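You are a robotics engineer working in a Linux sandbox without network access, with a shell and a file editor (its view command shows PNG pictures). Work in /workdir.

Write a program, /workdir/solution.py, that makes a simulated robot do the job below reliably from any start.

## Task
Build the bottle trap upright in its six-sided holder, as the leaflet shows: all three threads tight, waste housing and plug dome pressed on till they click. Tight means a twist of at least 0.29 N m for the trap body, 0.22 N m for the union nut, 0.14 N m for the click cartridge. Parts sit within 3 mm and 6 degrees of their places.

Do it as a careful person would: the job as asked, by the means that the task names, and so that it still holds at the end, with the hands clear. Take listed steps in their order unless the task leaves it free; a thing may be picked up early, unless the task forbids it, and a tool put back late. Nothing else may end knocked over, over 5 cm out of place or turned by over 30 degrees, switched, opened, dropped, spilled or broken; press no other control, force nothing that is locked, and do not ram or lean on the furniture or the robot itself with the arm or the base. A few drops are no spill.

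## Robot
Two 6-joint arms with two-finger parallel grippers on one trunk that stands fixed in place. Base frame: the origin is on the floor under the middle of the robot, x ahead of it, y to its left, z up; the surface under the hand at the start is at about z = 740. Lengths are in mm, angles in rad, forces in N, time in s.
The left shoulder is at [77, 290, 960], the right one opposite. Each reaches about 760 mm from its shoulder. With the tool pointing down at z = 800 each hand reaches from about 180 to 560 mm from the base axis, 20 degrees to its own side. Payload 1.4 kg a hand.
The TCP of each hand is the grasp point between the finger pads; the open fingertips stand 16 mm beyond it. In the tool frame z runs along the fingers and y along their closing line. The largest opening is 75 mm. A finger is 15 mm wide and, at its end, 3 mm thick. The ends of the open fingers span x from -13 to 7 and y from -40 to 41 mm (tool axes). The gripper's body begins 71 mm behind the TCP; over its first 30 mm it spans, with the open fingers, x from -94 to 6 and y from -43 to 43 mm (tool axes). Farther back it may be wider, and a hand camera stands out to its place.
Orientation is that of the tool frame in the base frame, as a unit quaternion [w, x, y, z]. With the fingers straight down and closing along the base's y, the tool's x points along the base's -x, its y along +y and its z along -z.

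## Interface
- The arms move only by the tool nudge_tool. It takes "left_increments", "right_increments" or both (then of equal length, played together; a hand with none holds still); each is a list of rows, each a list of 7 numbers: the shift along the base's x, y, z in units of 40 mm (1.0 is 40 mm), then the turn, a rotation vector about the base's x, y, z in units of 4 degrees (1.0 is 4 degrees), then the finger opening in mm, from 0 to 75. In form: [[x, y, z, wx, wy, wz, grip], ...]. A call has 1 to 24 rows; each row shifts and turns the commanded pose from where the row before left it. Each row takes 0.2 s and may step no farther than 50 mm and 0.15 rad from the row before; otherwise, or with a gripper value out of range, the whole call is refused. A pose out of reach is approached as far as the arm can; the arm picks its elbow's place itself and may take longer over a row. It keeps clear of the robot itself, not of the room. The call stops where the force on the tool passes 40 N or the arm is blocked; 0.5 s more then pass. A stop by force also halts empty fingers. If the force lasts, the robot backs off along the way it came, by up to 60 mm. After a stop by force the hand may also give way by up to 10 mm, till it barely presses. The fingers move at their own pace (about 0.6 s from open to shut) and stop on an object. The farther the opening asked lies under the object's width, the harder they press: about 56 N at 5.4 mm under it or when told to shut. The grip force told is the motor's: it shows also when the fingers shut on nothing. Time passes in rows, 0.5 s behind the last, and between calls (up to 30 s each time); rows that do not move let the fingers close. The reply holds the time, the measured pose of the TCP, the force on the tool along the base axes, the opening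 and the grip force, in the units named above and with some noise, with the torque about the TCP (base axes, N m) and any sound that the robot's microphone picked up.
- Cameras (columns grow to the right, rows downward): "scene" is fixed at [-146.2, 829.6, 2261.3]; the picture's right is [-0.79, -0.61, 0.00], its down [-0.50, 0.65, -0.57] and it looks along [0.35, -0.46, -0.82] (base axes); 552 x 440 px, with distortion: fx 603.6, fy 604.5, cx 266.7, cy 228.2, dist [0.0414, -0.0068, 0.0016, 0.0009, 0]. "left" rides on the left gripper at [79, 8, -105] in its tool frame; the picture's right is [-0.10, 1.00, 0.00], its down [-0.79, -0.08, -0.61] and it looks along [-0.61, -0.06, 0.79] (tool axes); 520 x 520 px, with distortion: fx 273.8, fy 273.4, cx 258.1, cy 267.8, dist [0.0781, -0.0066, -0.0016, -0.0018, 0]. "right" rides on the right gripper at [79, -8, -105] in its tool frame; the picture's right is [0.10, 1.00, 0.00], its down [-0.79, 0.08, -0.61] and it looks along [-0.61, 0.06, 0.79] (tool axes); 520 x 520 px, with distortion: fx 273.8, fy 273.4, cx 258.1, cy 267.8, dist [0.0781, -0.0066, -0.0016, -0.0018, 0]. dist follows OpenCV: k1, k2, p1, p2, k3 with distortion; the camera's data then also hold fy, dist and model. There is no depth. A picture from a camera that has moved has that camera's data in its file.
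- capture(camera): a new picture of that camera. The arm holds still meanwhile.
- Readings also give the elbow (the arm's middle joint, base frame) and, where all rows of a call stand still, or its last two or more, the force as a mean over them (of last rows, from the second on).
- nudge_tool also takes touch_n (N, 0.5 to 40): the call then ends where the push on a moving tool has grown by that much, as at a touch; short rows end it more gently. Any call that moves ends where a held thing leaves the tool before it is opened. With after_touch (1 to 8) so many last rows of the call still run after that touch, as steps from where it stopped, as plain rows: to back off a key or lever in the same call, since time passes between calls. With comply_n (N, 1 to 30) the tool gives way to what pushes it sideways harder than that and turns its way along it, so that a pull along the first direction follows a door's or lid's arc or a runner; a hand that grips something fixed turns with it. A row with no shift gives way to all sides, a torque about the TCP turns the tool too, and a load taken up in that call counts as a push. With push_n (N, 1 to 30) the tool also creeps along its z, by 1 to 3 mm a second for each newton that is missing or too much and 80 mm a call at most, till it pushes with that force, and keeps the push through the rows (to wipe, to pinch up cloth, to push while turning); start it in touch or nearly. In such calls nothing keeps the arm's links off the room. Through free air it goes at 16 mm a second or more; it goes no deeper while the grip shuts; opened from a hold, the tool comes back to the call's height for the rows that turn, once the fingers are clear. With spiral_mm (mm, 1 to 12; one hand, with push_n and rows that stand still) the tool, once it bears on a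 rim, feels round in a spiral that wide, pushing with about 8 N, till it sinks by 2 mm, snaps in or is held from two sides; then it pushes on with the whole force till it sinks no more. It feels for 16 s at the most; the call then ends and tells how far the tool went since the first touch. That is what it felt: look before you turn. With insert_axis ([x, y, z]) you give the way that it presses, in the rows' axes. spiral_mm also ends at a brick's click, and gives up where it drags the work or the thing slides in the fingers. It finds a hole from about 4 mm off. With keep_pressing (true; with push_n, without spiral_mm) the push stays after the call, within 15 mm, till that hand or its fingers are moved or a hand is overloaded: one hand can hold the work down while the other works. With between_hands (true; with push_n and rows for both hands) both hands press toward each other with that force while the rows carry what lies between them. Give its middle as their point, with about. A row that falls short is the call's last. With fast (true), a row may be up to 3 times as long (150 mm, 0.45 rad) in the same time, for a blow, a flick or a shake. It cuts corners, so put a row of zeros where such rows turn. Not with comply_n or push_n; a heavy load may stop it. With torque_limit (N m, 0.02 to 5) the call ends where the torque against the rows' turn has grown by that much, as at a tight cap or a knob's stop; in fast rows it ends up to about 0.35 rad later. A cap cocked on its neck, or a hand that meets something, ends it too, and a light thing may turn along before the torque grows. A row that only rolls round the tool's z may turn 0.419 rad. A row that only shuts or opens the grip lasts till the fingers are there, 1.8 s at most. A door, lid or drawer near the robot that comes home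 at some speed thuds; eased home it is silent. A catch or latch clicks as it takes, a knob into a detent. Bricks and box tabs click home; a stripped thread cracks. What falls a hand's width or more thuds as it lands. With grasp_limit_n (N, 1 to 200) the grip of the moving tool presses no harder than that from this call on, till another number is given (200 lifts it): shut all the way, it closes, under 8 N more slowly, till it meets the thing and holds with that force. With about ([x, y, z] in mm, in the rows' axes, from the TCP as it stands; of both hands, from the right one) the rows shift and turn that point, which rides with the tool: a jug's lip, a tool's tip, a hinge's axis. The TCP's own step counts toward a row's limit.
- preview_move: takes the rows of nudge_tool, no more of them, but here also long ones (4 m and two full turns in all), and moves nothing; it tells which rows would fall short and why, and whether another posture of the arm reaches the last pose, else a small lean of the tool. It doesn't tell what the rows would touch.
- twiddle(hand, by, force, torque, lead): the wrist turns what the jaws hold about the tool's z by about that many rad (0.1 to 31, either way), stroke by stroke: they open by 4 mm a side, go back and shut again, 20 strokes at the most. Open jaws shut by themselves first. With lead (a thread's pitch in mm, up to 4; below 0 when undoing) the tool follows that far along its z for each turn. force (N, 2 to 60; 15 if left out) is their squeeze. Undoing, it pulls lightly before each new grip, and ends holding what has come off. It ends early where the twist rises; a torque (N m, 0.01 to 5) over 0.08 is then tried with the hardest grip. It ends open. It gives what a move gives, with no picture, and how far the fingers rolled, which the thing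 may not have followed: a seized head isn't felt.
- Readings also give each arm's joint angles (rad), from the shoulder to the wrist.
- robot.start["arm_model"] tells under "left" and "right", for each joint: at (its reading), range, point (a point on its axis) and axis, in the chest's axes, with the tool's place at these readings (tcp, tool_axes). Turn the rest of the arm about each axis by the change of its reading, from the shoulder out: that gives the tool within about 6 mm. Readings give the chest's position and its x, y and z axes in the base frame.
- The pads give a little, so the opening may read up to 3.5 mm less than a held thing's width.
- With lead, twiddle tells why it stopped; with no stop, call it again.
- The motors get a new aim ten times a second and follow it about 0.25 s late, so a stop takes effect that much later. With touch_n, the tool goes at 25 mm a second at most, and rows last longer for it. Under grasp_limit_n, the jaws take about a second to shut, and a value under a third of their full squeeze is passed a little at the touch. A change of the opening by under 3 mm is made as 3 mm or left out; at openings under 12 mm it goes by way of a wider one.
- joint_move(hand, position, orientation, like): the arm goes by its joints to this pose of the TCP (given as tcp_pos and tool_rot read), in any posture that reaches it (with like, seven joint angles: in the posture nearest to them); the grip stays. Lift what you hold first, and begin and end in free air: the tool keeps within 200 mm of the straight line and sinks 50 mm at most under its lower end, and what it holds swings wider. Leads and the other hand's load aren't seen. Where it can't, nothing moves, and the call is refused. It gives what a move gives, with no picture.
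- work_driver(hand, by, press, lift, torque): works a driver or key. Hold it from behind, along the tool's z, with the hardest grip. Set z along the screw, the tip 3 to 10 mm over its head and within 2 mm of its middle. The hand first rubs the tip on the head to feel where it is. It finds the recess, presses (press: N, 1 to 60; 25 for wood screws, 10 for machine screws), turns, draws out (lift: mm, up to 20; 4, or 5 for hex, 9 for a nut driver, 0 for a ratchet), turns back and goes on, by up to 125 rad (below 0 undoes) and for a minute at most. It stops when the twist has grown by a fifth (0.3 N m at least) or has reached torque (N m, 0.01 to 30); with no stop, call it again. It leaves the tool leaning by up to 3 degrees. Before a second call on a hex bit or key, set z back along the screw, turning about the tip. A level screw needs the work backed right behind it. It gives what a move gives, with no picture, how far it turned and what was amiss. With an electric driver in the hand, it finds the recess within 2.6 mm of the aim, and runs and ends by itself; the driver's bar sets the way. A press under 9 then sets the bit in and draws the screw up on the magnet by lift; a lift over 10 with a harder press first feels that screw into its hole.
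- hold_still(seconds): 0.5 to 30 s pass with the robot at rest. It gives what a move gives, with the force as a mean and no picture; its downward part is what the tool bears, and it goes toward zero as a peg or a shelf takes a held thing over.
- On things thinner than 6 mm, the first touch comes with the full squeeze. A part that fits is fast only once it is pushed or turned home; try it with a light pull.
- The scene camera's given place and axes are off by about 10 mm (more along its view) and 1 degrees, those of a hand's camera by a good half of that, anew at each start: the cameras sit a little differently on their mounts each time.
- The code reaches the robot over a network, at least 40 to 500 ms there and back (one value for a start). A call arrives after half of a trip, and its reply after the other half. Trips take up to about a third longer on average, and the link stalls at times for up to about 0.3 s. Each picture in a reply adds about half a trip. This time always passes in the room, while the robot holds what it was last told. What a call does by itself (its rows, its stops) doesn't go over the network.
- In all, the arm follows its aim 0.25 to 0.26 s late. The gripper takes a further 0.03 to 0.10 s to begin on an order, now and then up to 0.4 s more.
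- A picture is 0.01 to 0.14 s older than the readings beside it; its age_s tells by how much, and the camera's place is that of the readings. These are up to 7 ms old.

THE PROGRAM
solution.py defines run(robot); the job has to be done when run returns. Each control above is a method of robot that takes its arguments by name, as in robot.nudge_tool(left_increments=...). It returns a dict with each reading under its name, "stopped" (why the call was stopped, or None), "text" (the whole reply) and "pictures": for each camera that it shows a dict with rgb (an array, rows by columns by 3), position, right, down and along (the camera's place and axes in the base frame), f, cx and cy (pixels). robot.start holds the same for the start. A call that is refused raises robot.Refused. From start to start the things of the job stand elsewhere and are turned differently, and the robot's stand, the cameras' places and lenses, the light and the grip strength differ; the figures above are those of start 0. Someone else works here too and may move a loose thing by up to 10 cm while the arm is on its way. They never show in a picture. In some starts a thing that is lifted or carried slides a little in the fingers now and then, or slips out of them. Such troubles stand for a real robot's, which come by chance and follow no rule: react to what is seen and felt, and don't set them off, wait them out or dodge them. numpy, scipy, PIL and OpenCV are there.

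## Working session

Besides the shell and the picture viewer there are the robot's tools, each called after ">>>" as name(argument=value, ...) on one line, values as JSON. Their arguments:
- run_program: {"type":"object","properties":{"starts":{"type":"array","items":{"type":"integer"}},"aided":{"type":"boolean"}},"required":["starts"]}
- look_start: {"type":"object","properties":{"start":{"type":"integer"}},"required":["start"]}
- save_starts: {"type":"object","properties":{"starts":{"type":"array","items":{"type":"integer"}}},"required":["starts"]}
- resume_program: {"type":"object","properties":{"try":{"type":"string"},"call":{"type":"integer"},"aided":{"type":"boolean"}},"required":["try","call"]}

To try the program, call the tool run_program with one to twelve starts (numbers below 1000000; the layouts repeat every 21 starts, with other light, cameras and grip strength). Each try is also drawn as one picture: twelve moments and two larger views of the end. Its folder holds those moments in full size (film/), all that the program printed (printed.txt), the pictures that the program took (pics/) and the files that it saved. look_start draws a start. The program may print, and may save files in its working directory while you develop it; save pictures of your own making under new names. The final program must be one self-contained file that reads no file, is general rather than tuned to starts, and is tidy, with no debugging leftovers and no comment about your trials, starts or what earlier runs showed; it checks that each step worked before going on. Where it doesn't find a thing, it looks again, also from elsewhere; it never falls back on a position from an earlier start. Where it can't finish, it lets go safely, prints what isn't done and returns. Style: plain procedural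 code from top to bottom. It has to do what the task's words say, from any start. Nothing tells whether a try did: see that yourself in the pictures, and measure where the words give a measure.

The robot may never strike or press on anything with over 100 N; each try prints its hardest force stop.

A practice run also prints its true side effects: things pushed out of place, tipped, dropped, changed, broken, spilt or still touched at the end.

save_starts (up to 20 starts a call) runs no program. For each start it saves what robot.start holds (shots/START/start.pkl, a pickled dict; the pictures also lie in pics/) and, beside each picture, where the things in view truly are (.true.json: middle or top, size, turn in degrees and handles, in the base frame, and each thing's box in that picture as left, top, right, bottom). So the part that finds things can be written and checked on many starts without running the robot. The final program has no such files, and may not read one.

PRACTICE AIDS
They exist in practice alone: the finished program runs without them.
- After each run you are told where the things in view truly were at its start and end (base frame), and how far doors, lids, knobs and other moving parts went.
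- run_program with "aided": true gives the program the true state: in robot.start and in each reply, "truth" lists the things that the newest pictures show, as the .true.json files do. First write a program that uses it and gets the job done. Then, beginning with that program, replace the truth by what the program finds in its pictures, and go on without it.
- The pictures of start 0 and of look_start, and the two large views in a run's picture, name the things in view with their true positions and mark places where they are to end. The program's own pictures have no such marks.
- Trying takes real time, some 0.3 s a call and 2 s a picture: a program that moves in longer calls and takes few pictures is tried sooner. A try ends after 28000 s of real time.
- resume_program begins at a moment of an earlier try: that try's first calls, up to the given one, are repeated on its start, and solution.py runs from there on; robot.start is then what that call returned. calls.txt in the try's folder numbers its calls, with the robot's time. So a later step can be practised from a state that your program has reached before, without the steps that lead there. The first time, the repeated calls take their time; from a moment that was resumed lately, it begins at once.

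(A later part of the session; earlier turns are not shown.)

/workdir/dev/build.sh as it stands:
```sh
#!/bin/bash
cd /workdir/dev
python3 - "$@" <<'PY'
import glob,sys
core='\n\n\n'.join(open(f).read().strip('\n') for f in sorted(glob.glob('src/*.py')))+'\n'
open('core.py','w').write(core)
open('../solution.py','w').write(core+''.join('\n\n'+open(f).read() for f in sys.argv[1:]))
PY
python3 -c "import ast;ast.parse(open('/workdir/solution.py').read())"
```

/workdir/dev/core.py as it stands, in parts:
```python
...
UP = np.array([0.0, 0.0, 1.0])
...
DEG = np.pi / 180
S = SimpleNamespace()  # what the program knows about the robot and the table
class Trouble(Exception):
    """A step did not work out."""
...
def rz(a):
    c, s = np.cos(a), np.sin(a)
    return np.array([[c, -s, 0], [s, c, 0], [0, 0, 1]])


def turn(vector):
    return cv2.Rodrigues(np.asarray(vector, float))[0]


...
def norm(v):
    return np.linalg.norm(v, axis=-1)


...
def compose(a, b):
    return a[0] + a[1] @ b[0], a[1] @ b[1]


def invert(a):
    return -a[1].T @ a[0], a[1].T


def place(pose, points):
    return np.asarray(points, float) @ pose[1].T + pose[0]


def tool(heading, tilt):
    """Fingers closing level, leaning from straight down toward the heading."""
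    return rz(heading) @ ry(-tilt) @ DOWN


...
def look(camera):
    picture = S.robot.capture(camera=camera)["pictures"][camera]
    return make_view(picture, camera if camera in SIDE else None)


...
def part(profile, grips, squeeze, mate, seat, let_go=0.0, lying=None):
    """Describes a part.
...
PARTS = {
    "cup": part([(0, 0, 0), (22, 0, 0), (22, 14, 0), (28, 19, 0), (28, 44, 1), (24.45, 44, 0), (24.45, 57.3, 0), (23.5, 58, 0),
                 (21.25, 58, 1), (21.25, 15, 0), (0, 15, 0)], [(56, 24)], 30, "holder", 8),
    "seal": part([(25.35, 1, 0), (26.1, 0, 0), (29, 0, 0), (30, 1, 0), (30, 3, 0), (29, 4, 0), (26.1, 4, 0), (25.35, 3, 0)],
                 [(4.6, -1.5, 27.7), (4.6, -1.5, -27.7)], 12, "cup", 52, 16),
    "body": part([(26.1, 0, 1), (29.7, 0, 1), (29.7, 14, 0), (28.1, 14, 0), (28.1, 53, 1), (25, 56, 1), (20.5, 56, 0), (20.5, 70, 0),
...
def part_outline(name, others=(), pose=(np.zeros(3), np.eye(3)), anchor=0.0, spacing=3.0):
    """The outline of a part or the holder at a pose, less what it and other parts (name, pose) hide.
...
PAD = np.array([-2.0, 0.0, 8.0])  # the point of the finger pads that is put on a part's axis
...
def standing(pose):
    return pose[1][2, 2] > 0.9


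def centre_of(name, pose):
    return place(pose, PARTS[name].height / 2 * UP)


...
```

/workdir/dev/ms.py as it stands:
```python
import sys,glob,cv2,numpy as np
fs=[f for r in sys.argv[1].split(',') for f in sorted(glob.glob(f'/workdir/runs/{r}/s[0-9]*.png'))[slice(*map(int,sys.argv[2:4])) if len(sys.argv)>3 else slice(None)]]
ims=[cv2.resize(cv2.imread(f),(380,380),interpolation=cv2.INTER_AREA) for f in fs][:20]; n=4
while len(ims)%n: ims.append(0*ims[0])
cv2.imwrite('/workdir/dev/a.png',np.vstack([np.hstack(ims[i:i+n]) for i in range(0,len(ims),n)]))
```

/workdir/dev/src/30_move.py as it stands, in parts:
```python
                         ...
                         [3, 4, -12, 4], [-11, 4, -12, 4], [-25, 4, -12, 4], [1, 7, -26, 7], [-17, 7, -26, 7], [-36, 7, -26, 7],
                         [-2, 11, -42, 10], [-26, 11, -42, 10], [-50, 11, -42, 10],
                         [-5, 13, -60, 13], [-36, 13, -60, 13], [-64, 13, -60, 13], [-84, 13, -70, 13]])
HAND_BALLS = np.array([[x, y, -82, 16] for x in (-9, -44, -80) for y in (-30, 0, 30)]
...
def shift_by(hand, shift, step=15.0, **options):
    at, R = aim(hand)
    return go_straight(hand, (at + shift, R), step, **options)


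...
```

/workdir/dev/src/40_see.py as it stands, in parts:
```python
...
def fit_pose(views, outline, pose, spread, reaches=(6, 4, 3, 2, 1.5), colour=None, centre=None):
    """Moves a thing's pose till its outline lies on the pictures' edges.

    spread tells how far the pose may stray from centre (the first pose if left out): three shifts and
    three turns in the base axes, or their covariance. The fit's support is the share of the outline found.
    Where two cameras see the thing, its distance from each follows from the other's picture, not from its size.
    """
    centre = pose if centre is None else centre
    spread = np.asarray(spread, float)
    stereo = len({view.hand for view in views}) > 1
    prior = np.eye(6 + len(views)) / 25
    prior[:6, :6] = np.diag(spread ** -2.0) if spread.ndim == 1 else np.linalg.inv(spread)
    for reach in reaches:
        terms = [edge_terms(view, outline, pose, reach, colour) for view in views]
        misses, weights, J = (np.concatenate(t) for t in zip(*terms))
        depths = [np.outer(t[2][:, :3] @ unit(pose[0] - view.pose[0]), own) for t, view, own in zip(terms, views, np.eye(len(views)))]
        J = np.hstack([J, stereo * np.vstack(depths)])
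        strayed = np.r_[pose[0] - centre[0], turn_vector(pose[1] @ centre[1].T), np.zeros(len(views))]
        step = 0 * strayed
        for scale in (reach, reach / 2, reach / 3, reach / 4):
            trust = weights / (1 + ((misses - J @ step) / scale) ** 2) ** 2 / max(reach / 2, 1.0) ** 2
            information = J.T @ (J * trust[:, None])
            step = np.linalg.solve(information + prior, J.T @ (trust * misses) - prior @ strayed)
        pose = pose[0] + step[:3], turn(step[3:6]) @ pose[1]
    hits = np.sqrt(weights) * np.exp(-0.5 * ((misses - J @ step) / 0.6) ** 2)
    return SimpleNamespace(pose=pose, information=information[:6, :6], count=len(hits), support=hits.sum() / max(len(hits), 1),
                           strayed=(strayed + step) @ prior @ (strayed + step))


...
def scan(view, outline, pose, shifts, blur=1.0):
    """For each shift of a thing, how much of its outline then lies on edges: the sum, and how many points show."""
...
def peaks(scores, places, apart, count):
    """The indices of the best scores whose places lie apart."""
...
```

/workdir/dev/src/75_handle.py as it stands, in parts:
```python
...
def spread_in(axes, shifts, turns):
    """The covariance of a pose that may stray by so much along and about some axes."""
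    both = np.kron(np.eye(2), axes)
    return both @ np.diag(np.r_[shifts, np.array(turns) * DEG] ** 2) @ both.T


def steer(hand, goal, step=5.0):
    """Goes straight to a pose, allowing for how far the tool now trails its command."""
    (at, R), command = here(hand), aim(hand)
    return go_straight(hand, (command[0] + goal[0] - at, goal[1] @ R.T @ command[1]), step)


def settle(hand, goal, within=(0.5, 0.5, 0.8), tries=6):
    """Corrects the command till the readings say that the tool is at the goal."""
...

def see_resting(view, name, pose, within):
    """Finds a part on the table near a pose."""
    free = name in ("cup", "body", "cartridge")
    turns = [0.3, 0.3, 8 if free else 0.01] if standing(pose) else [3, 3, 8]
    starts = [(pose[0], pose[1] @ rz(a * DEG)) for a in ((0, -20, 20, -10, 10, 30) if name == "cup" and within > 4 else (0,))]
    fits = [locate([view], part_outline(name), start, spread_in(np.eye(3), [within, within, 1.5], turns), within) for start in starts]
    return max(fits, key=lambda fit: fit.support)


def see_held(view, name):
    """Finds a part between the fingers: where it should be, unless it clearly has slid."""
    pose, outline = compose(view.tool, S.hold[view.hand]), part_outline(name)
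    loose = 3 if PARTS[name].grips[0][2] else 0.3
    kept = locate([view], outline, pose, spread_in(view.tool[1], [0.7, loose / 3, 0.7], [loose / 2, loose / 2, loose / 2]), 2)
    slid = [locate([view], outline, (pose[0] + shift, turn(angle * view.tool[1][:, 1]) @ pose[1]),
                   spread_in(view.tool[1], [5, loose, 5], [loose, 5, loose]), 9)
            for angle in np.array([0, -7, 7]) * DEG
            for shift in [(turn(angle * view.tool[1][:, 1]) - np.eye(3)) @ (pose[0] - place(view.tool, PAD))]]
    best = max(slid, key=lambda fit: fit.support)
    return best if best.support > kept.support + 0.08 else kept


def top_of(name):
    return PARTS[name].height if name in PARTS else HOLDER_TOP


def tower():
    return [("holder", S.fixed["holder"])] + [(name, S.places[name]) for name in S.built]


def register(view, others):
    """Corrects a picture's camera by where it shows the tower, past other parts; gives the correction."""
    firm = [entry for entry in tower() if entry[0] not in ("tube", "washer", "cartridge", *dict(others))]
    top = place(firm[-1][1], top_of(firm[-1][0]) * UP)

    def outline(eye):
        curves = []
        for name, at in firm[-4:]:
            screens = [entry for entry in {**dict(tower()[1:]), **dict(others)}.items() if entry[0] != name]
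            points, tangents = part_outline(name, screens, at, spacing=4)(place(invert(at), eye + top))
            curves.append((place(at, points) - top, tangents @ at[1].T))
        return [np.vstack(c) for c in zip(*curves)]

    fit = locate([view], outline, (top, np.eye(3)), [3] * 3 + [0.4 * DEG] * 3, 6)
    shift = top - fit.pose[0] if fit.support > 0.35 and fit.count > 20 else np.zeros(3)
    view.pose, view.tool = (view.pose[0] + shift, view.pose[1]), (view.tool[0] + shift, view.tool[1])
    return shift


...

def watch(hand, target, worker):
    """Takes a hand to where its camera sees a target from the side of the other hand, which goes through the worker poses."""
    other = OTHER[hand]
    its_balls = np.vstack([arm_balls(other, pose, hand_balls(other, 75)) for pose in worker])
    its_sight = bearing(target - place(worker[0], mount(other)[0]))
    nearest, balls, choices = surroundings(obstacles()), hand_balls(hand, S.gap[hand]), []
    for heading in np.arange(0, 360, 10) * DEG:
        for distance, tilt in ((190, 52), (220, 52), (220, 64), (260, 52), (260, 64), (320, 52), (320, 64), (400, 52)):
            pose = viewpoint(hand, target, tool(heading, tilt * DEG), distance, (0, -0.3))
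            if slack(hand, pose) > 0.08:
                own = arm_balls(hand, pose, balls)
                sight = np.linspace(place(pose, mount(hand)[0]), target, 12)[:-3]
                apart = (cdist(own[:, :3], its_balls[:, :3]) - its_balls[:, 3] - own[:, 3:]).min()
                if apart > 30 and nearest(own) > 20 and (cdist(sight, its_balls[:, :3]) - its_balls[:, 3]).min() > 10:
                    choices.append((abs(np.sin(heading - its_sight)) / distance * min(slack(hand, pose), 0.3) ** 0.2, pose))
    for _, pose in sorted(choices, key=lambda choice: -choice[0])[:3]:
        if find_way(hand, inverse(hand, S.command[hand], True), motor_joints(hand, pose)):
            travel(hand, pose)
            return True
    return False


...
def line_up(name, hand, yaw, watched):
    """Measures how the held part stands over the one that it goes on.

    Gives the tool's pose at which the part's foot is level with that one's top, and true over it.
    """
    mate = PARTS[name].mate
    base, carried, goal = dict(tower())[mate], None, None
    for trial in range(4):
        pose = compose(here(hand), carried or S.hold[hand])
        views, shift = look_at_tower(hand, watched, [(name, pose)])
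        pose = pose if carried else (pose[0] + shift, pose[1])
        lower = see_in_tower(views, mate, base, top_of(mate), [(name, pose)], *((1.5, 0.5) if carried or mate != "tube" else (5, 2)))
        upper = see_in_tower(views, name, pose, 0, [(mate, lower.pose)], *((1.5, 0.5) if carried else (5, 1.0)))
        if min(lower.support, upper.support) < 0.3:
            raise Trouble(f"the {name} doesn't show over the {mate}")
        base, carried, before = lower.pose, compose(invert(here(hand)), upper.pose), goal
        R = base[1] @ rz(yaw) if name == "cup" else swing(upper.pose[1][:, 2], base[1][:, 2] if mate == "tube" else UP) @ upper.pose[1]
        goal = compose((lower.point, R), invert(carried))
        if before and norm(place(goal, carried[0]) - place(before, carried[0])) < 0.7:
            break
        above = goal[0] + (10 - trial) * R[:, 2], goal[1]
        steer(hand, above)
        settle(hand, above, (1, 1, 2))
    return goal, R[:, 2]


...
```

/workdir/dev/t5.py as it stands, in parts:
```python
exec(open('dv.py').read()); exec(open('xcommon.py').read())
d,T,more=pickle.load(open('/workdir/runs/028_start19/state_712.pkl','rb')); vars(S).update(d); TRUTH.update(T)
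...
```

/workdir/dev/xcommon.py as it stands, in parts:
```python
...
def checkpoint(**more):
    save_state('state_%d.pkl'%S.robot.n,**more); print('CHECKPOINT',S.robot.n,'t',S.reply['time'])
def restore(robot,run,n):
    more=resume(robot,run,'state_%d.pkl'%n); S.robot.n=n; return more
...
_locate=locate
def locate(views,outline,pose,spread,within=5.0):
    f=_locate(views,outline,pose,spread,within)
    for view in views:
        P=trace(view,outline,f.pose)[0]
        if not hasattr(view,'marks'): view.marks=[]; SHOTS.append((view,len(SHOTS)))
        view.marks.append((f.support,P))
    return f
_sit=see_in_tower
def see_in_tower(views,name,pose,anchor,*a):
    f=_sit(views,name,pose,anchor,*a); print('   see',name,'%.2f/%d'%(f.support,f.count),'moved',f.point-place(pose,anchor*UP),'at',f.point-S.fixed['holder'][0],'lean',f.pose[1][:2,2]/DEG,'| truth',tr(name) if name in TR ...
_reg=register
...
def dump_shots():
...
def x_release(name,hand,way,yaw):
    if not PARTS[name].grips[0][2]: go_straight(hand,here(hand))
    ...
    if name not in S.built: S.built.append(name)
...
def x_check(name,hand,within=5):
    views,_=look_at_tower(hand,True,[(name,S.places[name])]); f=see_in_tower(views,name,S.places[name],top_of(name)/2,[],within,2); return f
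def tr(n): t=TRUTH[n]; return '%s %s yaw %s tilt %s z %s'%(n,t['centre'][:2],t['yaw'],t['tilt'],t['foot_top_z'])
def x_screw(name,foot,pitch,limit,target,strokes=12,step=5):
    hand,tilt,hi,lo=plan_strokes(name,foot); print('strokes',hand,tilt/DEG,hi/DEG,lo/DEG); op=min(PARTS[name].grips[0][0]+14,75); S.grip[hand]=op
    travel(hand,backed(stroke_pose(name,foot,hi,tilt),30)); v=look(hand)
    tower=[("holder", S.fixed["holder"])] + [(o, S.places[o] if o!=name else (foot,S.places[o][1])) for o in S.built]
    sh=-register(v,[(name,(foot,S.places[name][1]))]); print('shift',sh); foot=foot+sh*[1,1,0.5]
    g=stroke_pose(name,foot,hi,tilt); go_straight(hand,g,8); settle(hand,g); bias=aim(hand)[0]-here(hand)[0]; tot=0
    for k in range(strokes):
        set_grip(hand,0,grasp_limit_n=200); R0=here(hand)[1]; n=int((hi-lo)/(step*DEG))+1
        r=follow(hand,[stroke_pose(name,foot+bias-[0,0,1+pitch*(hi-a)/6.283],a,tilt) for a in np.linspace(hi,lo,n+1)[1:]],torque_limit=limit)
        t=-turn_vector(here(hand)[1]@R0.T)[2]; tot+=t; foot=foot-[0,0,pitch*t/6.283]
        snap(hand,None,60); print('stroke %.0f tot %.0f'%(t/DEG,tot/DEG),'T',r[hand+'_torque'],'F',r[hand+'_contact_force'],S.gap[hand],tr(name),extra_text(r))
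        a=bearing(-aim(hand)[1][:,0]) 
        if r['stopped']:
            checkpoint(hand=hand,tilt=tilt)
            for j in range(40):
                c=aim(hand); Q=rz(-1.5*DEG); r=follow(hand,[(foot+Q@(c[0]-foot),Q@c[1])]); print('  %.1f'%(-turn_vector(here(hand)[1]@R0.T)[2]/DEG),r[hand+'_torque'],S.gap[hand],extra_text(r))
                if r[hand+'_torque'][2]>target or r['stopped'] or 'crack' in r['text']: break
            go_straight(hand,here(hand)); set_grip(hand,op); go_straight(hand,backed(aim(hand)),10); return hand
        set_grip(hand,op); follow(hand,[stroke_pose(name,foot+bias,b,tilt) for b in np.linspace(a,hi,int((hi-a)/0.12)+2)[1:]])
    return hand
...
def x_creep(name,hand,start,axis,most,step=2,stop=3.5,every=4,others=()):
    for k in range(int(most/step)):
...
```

View /workdir/dev/a.png

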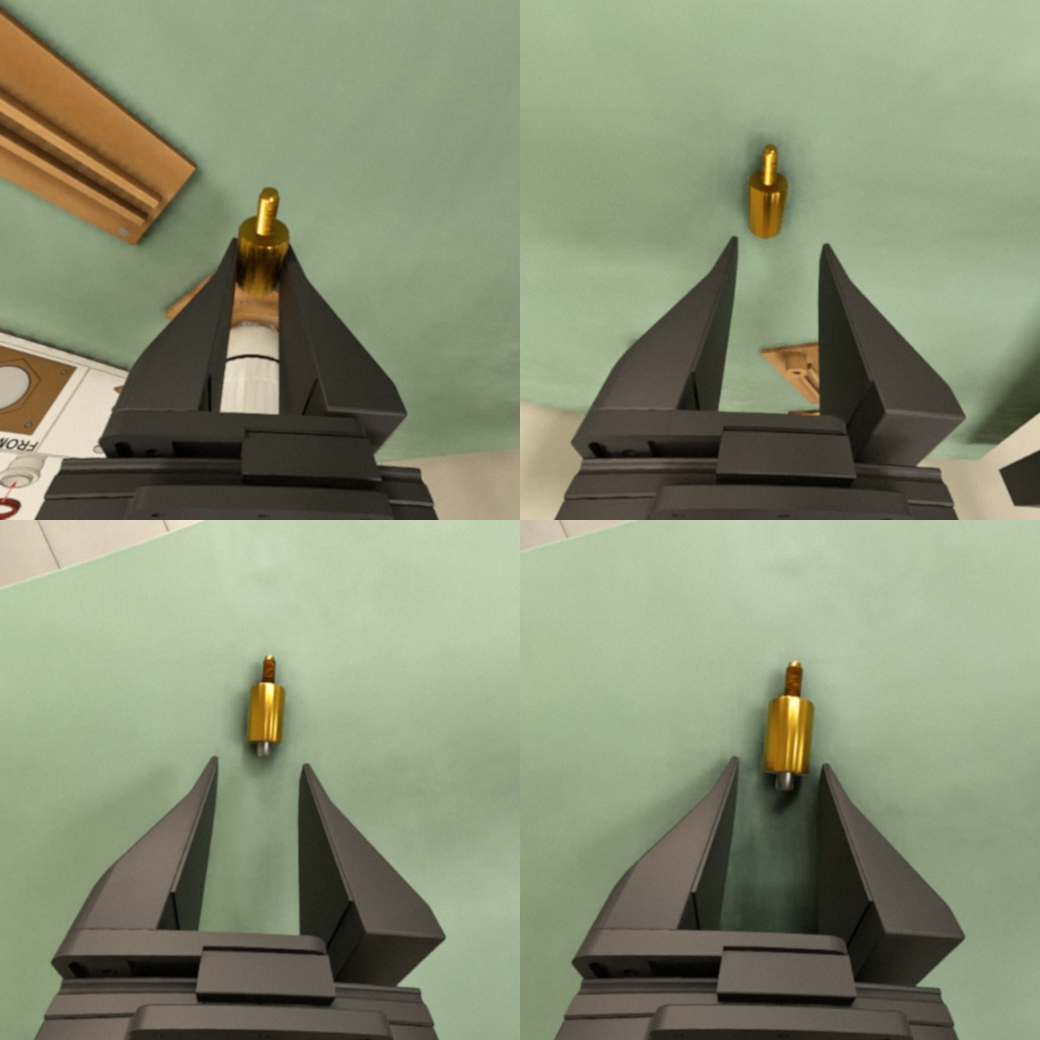

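```bash
cd /workdir/dev
python3 - <<'E'
import re
p='src/30_move.py'; s=open(p).read()
s=s.replace("[-2, 11, -42, 10], [-26, 11, -42, 10], [-50, 11, -42, 10],","[-2, 11, -42, 10], [-26, 11, -42, 10], [-46, 10, -30, 10], [-60, 13, -40, 15],")
s=s.replace("[-64, 13, -60, 13], [-84, 13, -70, 13]])","[-62, 13, -60, 13], [-82, 13, -66, 16]])")
open(p,'w').write(s)
p='src/40_see.py'; s=open(p).read()
i=s.index('def locate(views')
s=s[:i]+'''def locate(views, outline, guesses, spread):
    """Finds a thing within twice the spread (a covariance) of one of some guessed poses; the first is the likeliest."""
    sizes, axes = np.linalg.eigh(spread[:3, :3])
    pixel = min(norm(guesses[0][0] - view.pose[0]) / view.lens["f"] for view in views)
    for blur in (1.0, 1.5, 2.2, 3.2):
        step = 1.4 * blur * pixel
        counts = (2 * np.sqrt(sizes) / step).astype(int)
        if np.prod(2 * counts + 1) < 5000:
            break
    shifts = np.stack(np.meshgrid(*(np.arange(-n, n + 1) * step for n in counts)), -1).reshape(-1, 3) @ axes.T
    penalty = 0.01 * (shifts @ np.linalg.inv(spread[:3, :3]) * shifts).sum(1)
    finds = []
    for guess in guesses:
        frozen = freeze(outline, guess, views)
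        total, count = np.sum([scan(view, frozen, guess, shifts, blur) for view in views], 0)
        scores = total / max(count.max(), 1) - penalty
        finds += [(scores[k], guess, frozen, shifts[k], max(count.max(), 1)) for k in peaks(scores, shifts, 2.5 * step, 3)]
    fits = []
    for _, guess, frozen, shift, count in sorted(finds, key=lambda find: -find[0])[:2 + len(guesses)]:
        fit = fit_pose(views, frozen, (guess[0] + shift, guess[1]), spread, (2 + 2 * blur, 3, 2, 1.5), centre=guess)
        fits.append((fit.support * min(fit.count / count + 0.2, 1) - 0.01 * fit.strayed + 0.02 * (guess is guesses[0]), fit.pose, guess))
    _, pose, guess = max(fits, key=lambda fit: fit[0])
    return fit_pose(views, outline, pose, spread, (2, 1.5), centre=guess)
'''
s=s.replace('''def locate(views''','''def freeze(outline, pose, views):
    """An outline that stays as the cameras see it at this pose."""
    eyes = np.array([place(invert(pose), view.pose[0]) for view in views])
    shown = [outline(eye) for eye in eyes]
    return lambda eye: shown[norm(eyes - eye).argmin()]


def locate(views''')
s=s.replace('''    return SimpleNamespace(pose=pose, information=information[:6, :6], count=len(hits), support=hits.sum() / max(len(hits), 1),
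''','''    by_view = np.split(hits, np.cumsum([len(t[0]) for t in terms])[:-1])
    return SimpleNamespace(pose=pose, information=information[:6, :6], count=len(hits), support=hits.sum() / max(len(hits), 1),
                           least=min((part.mean() for part in by_view if len(part) > 10), default=0),
''')
open(p,'w').write(s)

p='src/75_handle.py'; s=open(p).read()
a=s.index('def see_resting'); b=s.index('def top_of')
s=s[:a]+'''def see_resting(view, name, pose, within):
    """Finds a part on the table near a pose."""
    turns = [0.3, 0.3, 8 if name == "cup" else 0.01] if standing(pose) else [3, 3, 8]
    angles = (0, -20, 20, -10, 10, 30) if within > 4 and (name == "cup" or not standing(pose)) else (0,)
    anchor = PARTS[name].height / 2
    guesses = [(centre_of(name, pose), rz(a * DEG) @ pose[1]) for a in angles]
    fit = locate([view], part_outline(name, anchor=anchor), guesses, spread_in(np.eye(3), [within / 2, within / 2, 2], turns))
    fit.pose = place(fit.pose, -anchor * UP), fit.pose[1]
    return fit


def slid_guesses(pose, tool_pose, angles):
    """A held part's pose when it has swung between the finger pads by each of some angles."""
    pivot = place(tool_pose, PAD)
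    return [(pivot + R @ (pose[0] - pivot), R @ pose[1]) for R in (turn(a * DEG * tool_pose[1][:, 1]) for a in angles)]


def see_held(view, name):
    """Finds a part between the fingers: where it should be, unless it clearly has slid."""
    pose, outline = compose(view.tool, S.hold[view.hand]), part_outline(name)
    loose = 3 if PARTS[name].grips[0][2] else 0.3
    kept = locate([view], outline, [pose], spread_in(view.tool[1], [1, loose / 3, 1], [loose / 2] * 3))
    slid = locate([view], outline, slid_guesses(pose, view.tool, (0, -7, 7)), spread_in(view.tool[1], [5, loose, 5], [loose, 5, loose]))
    return slid if slid.support > kept.support + 0.08 else kept


'''+s[b:]
s=s.replace("fit = locate([view], outline, (top, np.eye(3)), [3] * 3 + [0.4 * DEG] * 3, 6)","fit = locate([view], outline, [(top, np.eye(3))], spread_in(np.eye(3), [3] * 3, [0.4] * 3))")
a=s.index('def see_in_tower'); b=s.index('def watch')
s=s[:a]+'''def see_in_tower(views, name, guesses, anchor, others, spread):
    """Finds a part at the tower; the spread is that of the point at the height anchor on its axis."""
    screens = [entry for entry in {**dict(tower()[1:]), **dict(others)}.items() if entry[0] != name]
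    outline = part_outline(name, screens, guesses[0], anchor)
    fit = locate(views, outline, [(place(pose, anchor * UP), pose[1]) for pose in guesses], spread)
    fit.point, fit.pose = fit.pose[0], (place(fit.pose, -anchor * UP), fit.pose[1])
    return fit


def upright_spread(name, shift, lean):
    return spread_in(np.eye(3), [shift] * 3, [lean, lean, 3 if name in ("holder", "cup", "body") else 0.01])


'''+s[b:]
a=s.index('        lower = see_in_tower'); b=s.index('        base, carried, before')
s=s[:a]+'''        loose = mate in ("tube", "cartridge") and not carried
        lower = see_in_tower(views, mate, [base], top_of(mate), [(name, pose)], upright_spread(mate, *((2.5, 2) if loose else (0.8, 0.5))))
        if carried:
            upper = see_in_tower(views, name, [pose], 0, [(mate, lower.pose)], upright_spread(name, 1, 0.7))
        else:
            upper = see_in_tower(views, name, slid_guesses(pose, views[0].tool, (0, -5, 5)), 0, [(mate, lower.pose)],
                                 spread_in(views[0].tool[1], [5, 2, 5], [1, 3, 1]))
        if min(lower.least, upper.least) < 0.25:
            raise Trouble(f"the {name} doesn't show over the {mate}")
'''+s[b:]
open(p,'w').write(s)

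p='xcommon.py'; s=open(p).read()
s=s.replace("def locate(views,outline,pose,spread,within=5.0):\n    f=_locate(views,outline,pose,spread,within)","def locate(views,outline,guesses,spread):\n    f=_locate(views,outline,guesses,spread)")
s=s.replace("""def see_in_tower(views,name,pose,anchor,*a):
    f=_sit(views,name,pose,anchor,*a); print('   see',name,'%.2f/%d'%(f.support,f.count),'moved',f.point-place(pose,anchor*UP)""","""def see_in_tower(views,name,poses,anchor,*a):
    f=_sit(views,name,poses,anchor,*a); print('   see',name,'%.2f(%.2f)/%d'%(f.support,f.least,f.count),'moved',f.point-place(poses[0],anchor*UP)""")
s=s.replace("f=see_in_tower(views,name,S.places[name],top_of(name)/2,[],within,2)","f=see_in_tower(views,name,[S.places[name]],top_of(name)/2,[],upright_spread(name,within/2,2))")
open(p,'w').write(s)
E
cat > e5.py <<'E'
def run(robot):
    try:
        m=restore(robot,'030_start19',775); name='cartridge'; hand,way,yaw=m['hand'],m['way'],m['yaw']
        shift_by(hand,[0,0,10]); S.command[hand]=S.read[hand]
        goal,axis=line_up(name,hand,yaw,True); start=goal[0]+2*axis,goal[1]; steer(hand,start,3); settle(hand,start); checkpoint(hand=hand,way=way,yaw=yaw,goal=goal,axis=axis)
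        x_creep(name,hand,start,axis,50,2,3.5,4,['housing']); checkpoint(hand=hand,way=way,yaw=yaw)
        x_release(name,hand,way,yaw); checkpoint()
    finally: dump_shots()
E
./build.sh xcommon.py e5.py
```

```text
(no output)
```

>>> resume_program(try="030_start19", call=775, aided=true)

```text
start 19: the program ran to its end; ended at 1066 s after 54 calls; force stops 1, the hardest at 46 N; side effects: none; picture: runs/031_start19/film.png
truly, at the start (base frame, mm): trap cup middle [647.0, 428.0, 769.0], turned 82.0 degrees; cup seal middle [465.0, -67.0, 756.0], turned -90.0 degrees; dip tube middle [522.0, 420.0, 790.0], turned -92.0 degrees; cone washer middle [463.0, -145.0, 758.0], turned -93.0 degrees; basin gasket middle [607.0, -31.0, 744.0], turned -7.0 degrees; waste strainer middle [302.0, -277.0, 751.0], turned 104.0 degrees; trap body middle [423.0, 502.0, 766.0], turned 141.0 degrees; union nut middle [358.0, 261.0, 752.0], turned 175.0 degrees; waste housing middle [365.0, 160.0, 764.0], turned -86.0 degrees; click cartridge middle [410.0, 5.0, 751.0], turned -144.0 degrees; plug dome middle [616.0, -311.0, 751.0], turned 50.0 degrees
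truly, at the end (base frame, mm): trap cup middle [520.0, 100.0, 777.0], turned 28.0 degrees; dip tube middle [520.0, 101.0, 874.0], turned -131.0 degrees; basin gasket middle [521.0, 100.0, 956.0], turned -1.0 degrees; waste strainer middle [521.0, 101.0, 952.0], turned 142.0 degrees; trap body middle [521.0, 109.0, 832.0], turned 88.0 degrees; union nut middle [520.0, 100.0, 868.0], turned 154.0 degrees; waste housing middle [520.0, 101.0, 933.0], turned -83.0 degrees; click cartridge middle [520.0, 101.0, 960.0], turned -94.0 degrees; plug dome middle [616.0, -311.0, 751.0], turned 50.0 degrees; leaflet middle [813.0, 90.0, 873.0], turned -95.0 degrees
5.03 997.38] lag [0.87 0.41 0.03] [ 0.05 -0.69 -0.14] F [1.2, 0.1, 0.5] T [0.0, 0.01, 0.01] gap 20.5 27.2  stops so far: 1, the hardest at 46 N
22.6       t1052 at [520.42  94.48 993.01] lag [1.41 0.87 2.39] [ 0.13 -0.94 -0.13] F [4.0, 3.3, 2.4] T [-0.08, 0.03, 0.0] gap 20.5 26.7  stops so far: 1, the hardest at 46 N
cartridge [521.0, 100.0] yaw -94.0 tilt 0 z [939.0, 998.0] housing [520.0, 100.0] yaw -83.0 tilt 0 z [908.0, 957.0]
24.2       t1053 at [520.63  94.75 991.4 ] lag [1.32 0.68 1.99] [ 0.13 -0.94 -0.13] F [2.8, 2.9, 0.8] T [-0.07, 0.03, 0.03] gap 20.5 27.2  stops so far: 1, the hardest at 46 N
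25.1       t1054 at [521.33  94.63 990.49] lag [0.67 0.79 0.88] [ 0.1  -0.84 -0.12] F [1.3, 2.5, 0.6] T [-0.03, -0.01, -0.01] gap 20.5 26.9  stops so far: 1, the hardest at 46 N
28.4       t1055 at [520.72  93.89 987.22] lag [1.12 1.56 2.14] [ 0.13 -0.93 -0.13] F [2.1, 2.5, 0.6] T [-0.03, -0.01, 0.01] gap 20.5 26.4  stops so far: 1, the hardest at 46 N
29.3       t1056 at [520.74  94.48 986.3 ] lag [1.13 1.22 1.04] [ 0.1  -0.84 -0.12] F [4.5, 3.0, 1.3] T [-0.06, 0.06, -0.02] gap 20.5 26.8  stops so far: 1, the hardest at 46 N
cartridge [521.0, 100.0] yaw -94.0 tilt 1 z [933.0, 991.0] housing [521.0, 100.0] yaw -83.0 tilt 0 z [908.0, 957.0]
31.7       t1057 at [520.74  94.65 983.89] lag [1.14 1.13 1.43] [ 0.1  -0.84 -0.12] F [5.3, 4.0, 2.4] T [-0.19, 0.13, 0.0] gap 20.5 26.7  stops so far: 1, the hardest at 46 N
32.4       t1058 at [522.07  95.51 983.16] lag [-0.16  0.29  0.15] [-0.17 -0.5  -0.09] F [-3.3, -2.9, 0.5] T [-0.11, 0.06, 0.01] gap 20.5 25.8  stops so far: 1, the hardest at 46 N
32.2       t1059 at [522.59  96.51 983.43] lag [-1.06 -0.94 -2.14] [-0.43 -0.05 -0.14] F [2.1, 2.1, 3.3] T [-0.16, 0.17, 0.0] gap 20.2 26.3  stops so far: 1, the hardest at 46 N
32.1       t1060 at [522.38  96.21 983.45] lag [-1.39 -1.18 -4.17] [-0.79  0.21 -0.13] F [4.2, 3.3, 4.4] T [-0.16, 0.14, -0.01] gap 20.2 26.2  stops so far: 1, the hardest at 46 N
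cartridge [523.0, 102.0] yaw -94.0 tilt 1 z [931.0, 989.0] housing [523.0, 102.0] yaw -83.0 tilt 1 z [908.0, 958.0]
cartridge [523.0, 102.0] yaw -94.0 tilt 1 z [931.0, 989.0] housing [523.0, 102.0] yaw -83.0 tilt 1 z [908.0, 958.0]
CHECKPOINT 824 t 1060.2
   reg right [-0.03 -0.53 -0.56] 0.49/220
   reg left [-0.55 -1.4   0.92] 0.60/268
   see cartridge 0.62(0.58)/81 moved [0.94 0.52 3.73] at [  0.94   0.52 218.73] lean [0.84 1.05] | truth cartridge [520.0, 101.0] yaw -94.0 tilt 0 z [931.0, 989.0]
CHECKPOINT 829 t 1065.4
```

```bash
cd /workdir/dev; head -24 ../runs/031_start19/printed.txt | cut -c1-220; python3 ms.py 031_start19 0 16
```

```text
   reg right [-0.45 -0.71 -0.39] 0.50/223
   reg left [-0.82 -1.17  1.03] 0.60/273
   see strainer 0.61(0.55)/267 moved [ 0.52  0.05 -0.07] at [  0.52   0.05 222.93] lean [ 0.2  -0.03] | truth strainer [521.0, 100.0] yaw 142.0 tilt 0 z [941.0, 963.0]
   see cartridge 0.51(0.46)/125 moved [-5.97 -6.02  3.51] at [-11.58 -10.   242.77] lean [2.89 3.02] | truth cartridge [510.0, 92.0] yaw -94.0 tilt 3 z [982.0, 1041.0]
   reg right [-0.74 -0.64 -0.33] 0.49/215
   reg left [-0.75 -1.39  0.97] 0.62/275
   see strainer 0.59(0.54)/267 moved [0.12 0.16 0.05] at [  0.65   0.21 222.98] lean [ 0.23 -0.08] | truth strainer [521.0, 100.0] yaw 142.0 tilt 0 z [941.0, 963.0]
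   see cartridge 0.52(0.46)/124 moved [ 0.01  0.15 -0.91] at [  0.27   0.19 231.32] lean [0.09 0.09] | truth cartridge [521.0, 101.0] yaw -94.0 tilt 1 z [971.0, 1029.0]
   reg right [-0.66 -0.78 -0.22] 0.48/209
   reg left [-0.65 -1.33  0.99] 0.60/275
   see strainer 0.59(0.53)/267 moved [ 0.05  0.02 -0.05] at [  0.7    0.22 222.93] lean [ 0.27 -0.11] | truth strainer [521.0, 100.0] yaw 142.0 tilt 0 z [941.0, 963.0]
   see cartridge 0.52(0.46)/124 moved [0.13 0.29 1.22] at [  0.95   0.34 233.88] lean [-0.28 -0.08] | truth cartridge [521.0, 101.0] yaw -94.0 tilt 2 z [973.0, 1032.0]
   reg right [-0.68 -0.95 -0.62] 0.48/215
   reg left [-0.78 -1.24  1.01] 0.59/275
   see strainer 0.57(0.53)/262 moved [0.08 0.05 0.01] at [  0.78   0.28 222.94] lean [ 0.35 -0.11] | truth strainer [521.0, 100.0] yaw 142.0 tilt 0 z [941.0, 963.0]
   see cartridge 0.52(0.45)/124 moved [ 0.01 -0.55 -1.29] at [  0.59  -0.78 227.96] lean [-0.27  0.12] | truth cartridge [521.0, 100.0] yaw -94.0 tilt 1 z [967.0, 1026.0]
CHECKPOINT 798 t 1039.5
-1.2       t1040 at [ 519.77   94.52 1016.81] lag [0.54 1.02 0.76] [ 0.   -0.71 -0.04] F [1.9, 1.3, 1.5] T [0.0, 0.03, 0.01] gap 20.5 26.8  stops so far: 1, the hardest at 46 N
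0.9        t1041 at [ 519.98   94.59 1014.7 ] lag [0.64 1.02 0.84] [ 0.   -0.71 -0.04] F [1.0, 0.3, 0.0] T [-0.03, 0.0, -0.02] gap 20.5 26.9  stops so far: 1, the hardest at 46 N
2.8        t1042 at [ 520.49   94.55 1012.8 ] lag [0.38 1.1  0.73] [ 0.   -0.71 -0.04] F [0.8, 0.4, -0.8] T [0.0, 0.02, 0.02] gap 20.5 27.1  stops so far: 1, the hardest at 46 N
6.0        t1043 at [ 520.     95.01 1009.6 ] lag [0.97 0.7  1.92] [ 0.18 -0.92 -0.23] F [2.8, 3.1, 1.1] T [-0.06, 0.03, 0.01] gap 20.5 26.6  stops so far: 1, the hardest at 46 N
cartridge [521.0, 100.0] yaw -94.0 tilt 1 z [956.0, 1014.0] housing [520.0, 100.0] yaw -83.0 tilt 0 z [908.0, 957.0]
8.6        t1045 at [ 520.3    94.77 1007.01] lag [0.91 0.86 2.5 ] [ 0.18 -0.92 -0.23] F [-5.3, -4.3, -3.7] T [-0.02, -0.01, 0.0] gap 20.5 27.1  stops so far: 1, the hardest at 46 N
10.3       t1046 at [ 520.01   95.36 1005.28] lag [1.35 0.26 2.21] [ 0.23 -0.9  -0.09] F [4.9, 2.5, 1.5] T [0.02, 0.04, 0.03] gap 20.5 26.8  stops so far: 1, the hardest at 46 N
```

View /workdir/dev/a.png

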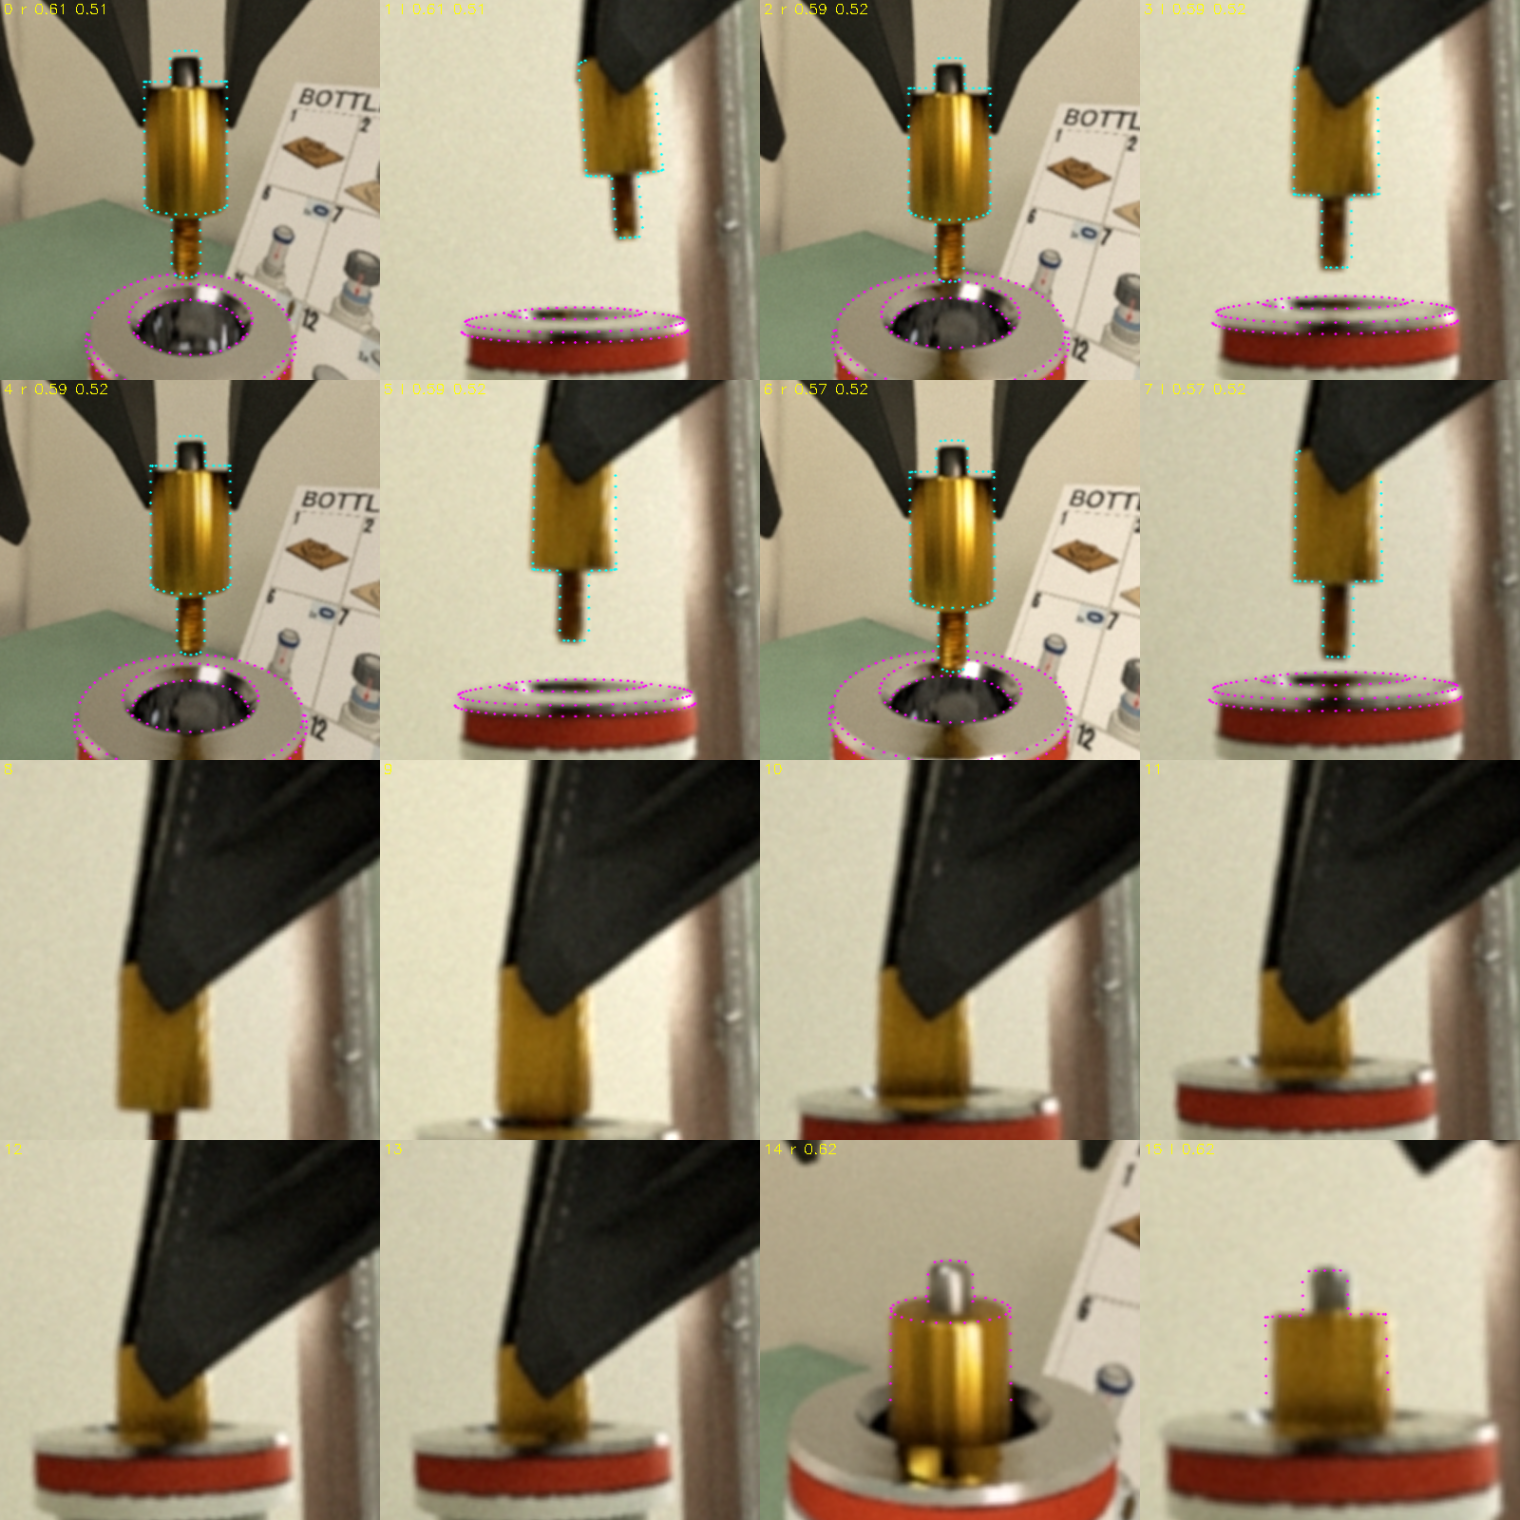

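```bash
cd /workdir/dev
cat > e5.py <<'E'
def run(robot):
    try:
        m=restore(robot,'031_start19',829); name='cartridge'
        foot=S.fixed['holder'][0]+[.6,.3,191]; S.places[name]=(foot,S.places[name][1])
        hand=x_screw(name,foot,2,0.12,0.9,strokes=14); look(hand); print(tr(name),tr('housing'),tr('strainer'),tr('tube'),tr('cup')); checkpoint()
    finally: dump_shots()
E
./build.sh xcommon.py e5.py
```

```text
(no output)
```

>>> resume_program(try="031_start19", call=829, aided=true)

```text
start 19: the program ran to its end; ended at 1329 s after 96 calls; force stops 0; side effects: none; picture: runs/032_start19/film.png
truly, at the start (base frame, mm): trap cup middle [647.0, 428.0, 769.0], turned 82.0 degrees; cup seal middle [465.0, -67.0, 756.0], turned -90.0 degrees; dip tube middle [522.0, 420.0, 790.0], turned -92.0 degrees; cone washer middle [463.0, -145.0, 758.0], turned -93.0 degrees; basin gasket middle [607.0, -31.0, 744.0], turned -7.0 degrees; waste strainer middle [302.0, -277.0, 751.0], turned 104.0 degrees; trap body middle [423.0, 502.0, 766.0], turned 141.0 degrees; union nut middle [358.0, 261.0, 752.0], turned 175.0 degrees; waste housing middle [365.0, 160.0, 764.0], turned -86.0 degrees; click cartridge middle [410.0, 5.0, 751.0], turned -144.0 degrees; plug dome middle [616.0, -311.0, 751.0], turned 50.0 degrees
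truly, at the end (base frame, mm): trap cup middle [520.0, 100.0, 777.0], turned 27.0 degrees; dip tube middle [521.0, 100.0, 874.0], turned 51.0 degrees; basin gasket middle [521.0, 101.0, 956.0], turned -179.0 degrees; waste strainer middle [521.0, 101.0, 952.0], turned -35.0 degrees; trap body middle [521.0, 108.0, 832.0], turned 87.0 degrees; union nut middle [520.0, 100.0, 868.0], turned 153.0 degrees; waste housing middle [521.0, 100.0, 933.0], turned 99.0 degrees; click cartridge middle [521.0, 100.0, 957.0], turned -113.0 degrees; plug dome middle [616.0, -311.0, 751.0], turned 50.0 degrees; leaflet middle [813.0, 90.0, 873.0], turned -95.0 degrees
0 cartridge [519.0, 98.0] yaw 136.0 tilt 1 z [930.0, 989.0] stops so far: 1, the hardest at 46 N
stroke 130 tot 260 T [0.0, -0.01, 0.03] F [-5.7, 0.4, -0.3] 20.5 cartridge [520.0, 99.0] yaw 6.0 tilt 1 z [930.0, 989.0] stops so far: 1, the hardest at 46 N
stroke 130 tot 390 T [-0.02, 0.02, 0.07] F [-5.1, -0.2, -0.3] 20.5 cartridge [518.0, 99.0] yaw -125.0 tilt 1 z [930.0, 989.0] stops so far: 1, the hardest at 46 N
stroke 130 tot 520 T [-0.09, -0.04, 0.02] F [-8.2, -0.7, -0.3] 20.0 cartridge [519.0, 100.0] yaw 105.0 tilt 1 z [930.0, 988.0] stops so far: 1, the hardest at 46 N
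stroke 130 tot 650 T [-0.01, -0.06, 0.05] F [1.0, 0.3, 0.5] 20.5 cartridge [519.0, 98.0] yaw -25.0 tilt 1 z [929.0, 988.0] stops so far: 1, the hardest at 46 N
stroke 130 tot 780 T [-0.07, -0.04, 0.02] F [-5.1, -0.5, 0.0] 20.5 cartridge [519.0, 99.0] yaw -155.0 tilt 1 z [929.0, 988.0] stops so far: 1, the hardest at 46 N
stroke 130 tot 910 T [-0.02, -0.04, 0.01] F [-7.6, -0.6, 0.3] 20.0 cartridge [518.0, 100.0] yaw 75.0 tilt 1 z [929.0, 988.0] stops so far: 1, the hardest at 46 N
stroke 130 tot 1039 T [0.04, -0.03, 0.06] F [-8.0, -0.1, 0.0] 20.5 cartridge [519.0, 98.0] yaw -55.0 tilt 1 z [929.0, 987.0] stops so far: 1, the hardest at 46 N
stroke 130 tot 1169 T [0.0, 0.03, 0.01] F [3.1, 0.1, 0.6] 20.5 cartridge [518.0, 99.0] yaw 175.0 tilt 1 z [929.0, 987.0] stops so far: 1, the hardest at 46 N
stroke 130 tot 1299 T [-0.03, -0.02, 0.05] F [-5.8, -0.5, 0.6] 20.0 cartridge [519.0, 98.0] yaw 46.0 tilt 1 z [928.0, 987.0] stops so far: 1, the hardest at 46 N
stroke 130 tot 1429 T [-0.01, -0.08, 0.04] F [-7.7, 0.1, 0.3] 20.5 cartridge [519.0, 98.0] yaw -84.0 tilt 1 z [928.0, 987.0] stops so far: 1, the hardest at 46 N
stroke 130 tot 1559 T [-0.04, -0.02, 0.03] F [-6.7, -1.0, 0.2] 20.5 cartridge [518.0, 99.0] yaw 146.0 tilt 1 z [928.0, 987.0] stops so far: 1, the hardest at 46 N
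stroke 130 tot 1689 T [-0.02, 0.01, 0.0] F [3.8, -0.4, 4.1] 20.0 cartridge [519.0, 99.0] yaw 15.0 tilt 1 z [928.0, 986.0] stops so far: 1, the hardest at 46 N
stroke 130 tot 1819 T [-0.02, -0.04, 0.03] F [-5.8, -0.7, 0.1] 20.5 cartridge [519.0, 99.0] yaw -114.0 tilt 1 z [928.0, 986.0] stops so far: 1, the hardest at 46 N
cartridge [521.0, 100.0] yaw -113.0 tilt 0 z [928.0, 986.0] housing [521.0, 100.0] yaw 99.0 tilt 0 z [908.0, 957.0] strainer [521.0, 101.0] yaw -35.0 tilt 0 z [941.0, 963.0] tube [521.0, 100.0] yaw 51.0 tilt 0 z [824.0, 924.0] cup [520.0, 100.0] yaw 27.0 tilt 0 z [748.0, 806.0]
CHECKPOINT 925 t 1328.1
```

```bash
cd /workdir/dev
sed -i "s/S.gap\[hand\],tr(name),extra_text(r))/S.gap[hand],tr(name),'housing',TRUTH['housing']['yaw'],extra_text(r)[30:])/" xcommon.py
cat > e5.py <<'E'
def run(robot):
    try:
        m=restore(robot,'032_start19',925); name='cartridge'
        foot=S.fixed['holder'][0]+[.6,.3,188]; S.places[name]=(foot,S.places[name][1])
        hand=x_screw(name,foot,0.7,0.12,0.9,strokes=12); look(hand); print(tr(name),tr('housing'),tr('strainer'),tr('tube'),tr('cup')); checkpoint()
    finally: dump_shots()
E
./build.sh xcommon.py e5.py
```

```text
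(no output)
```

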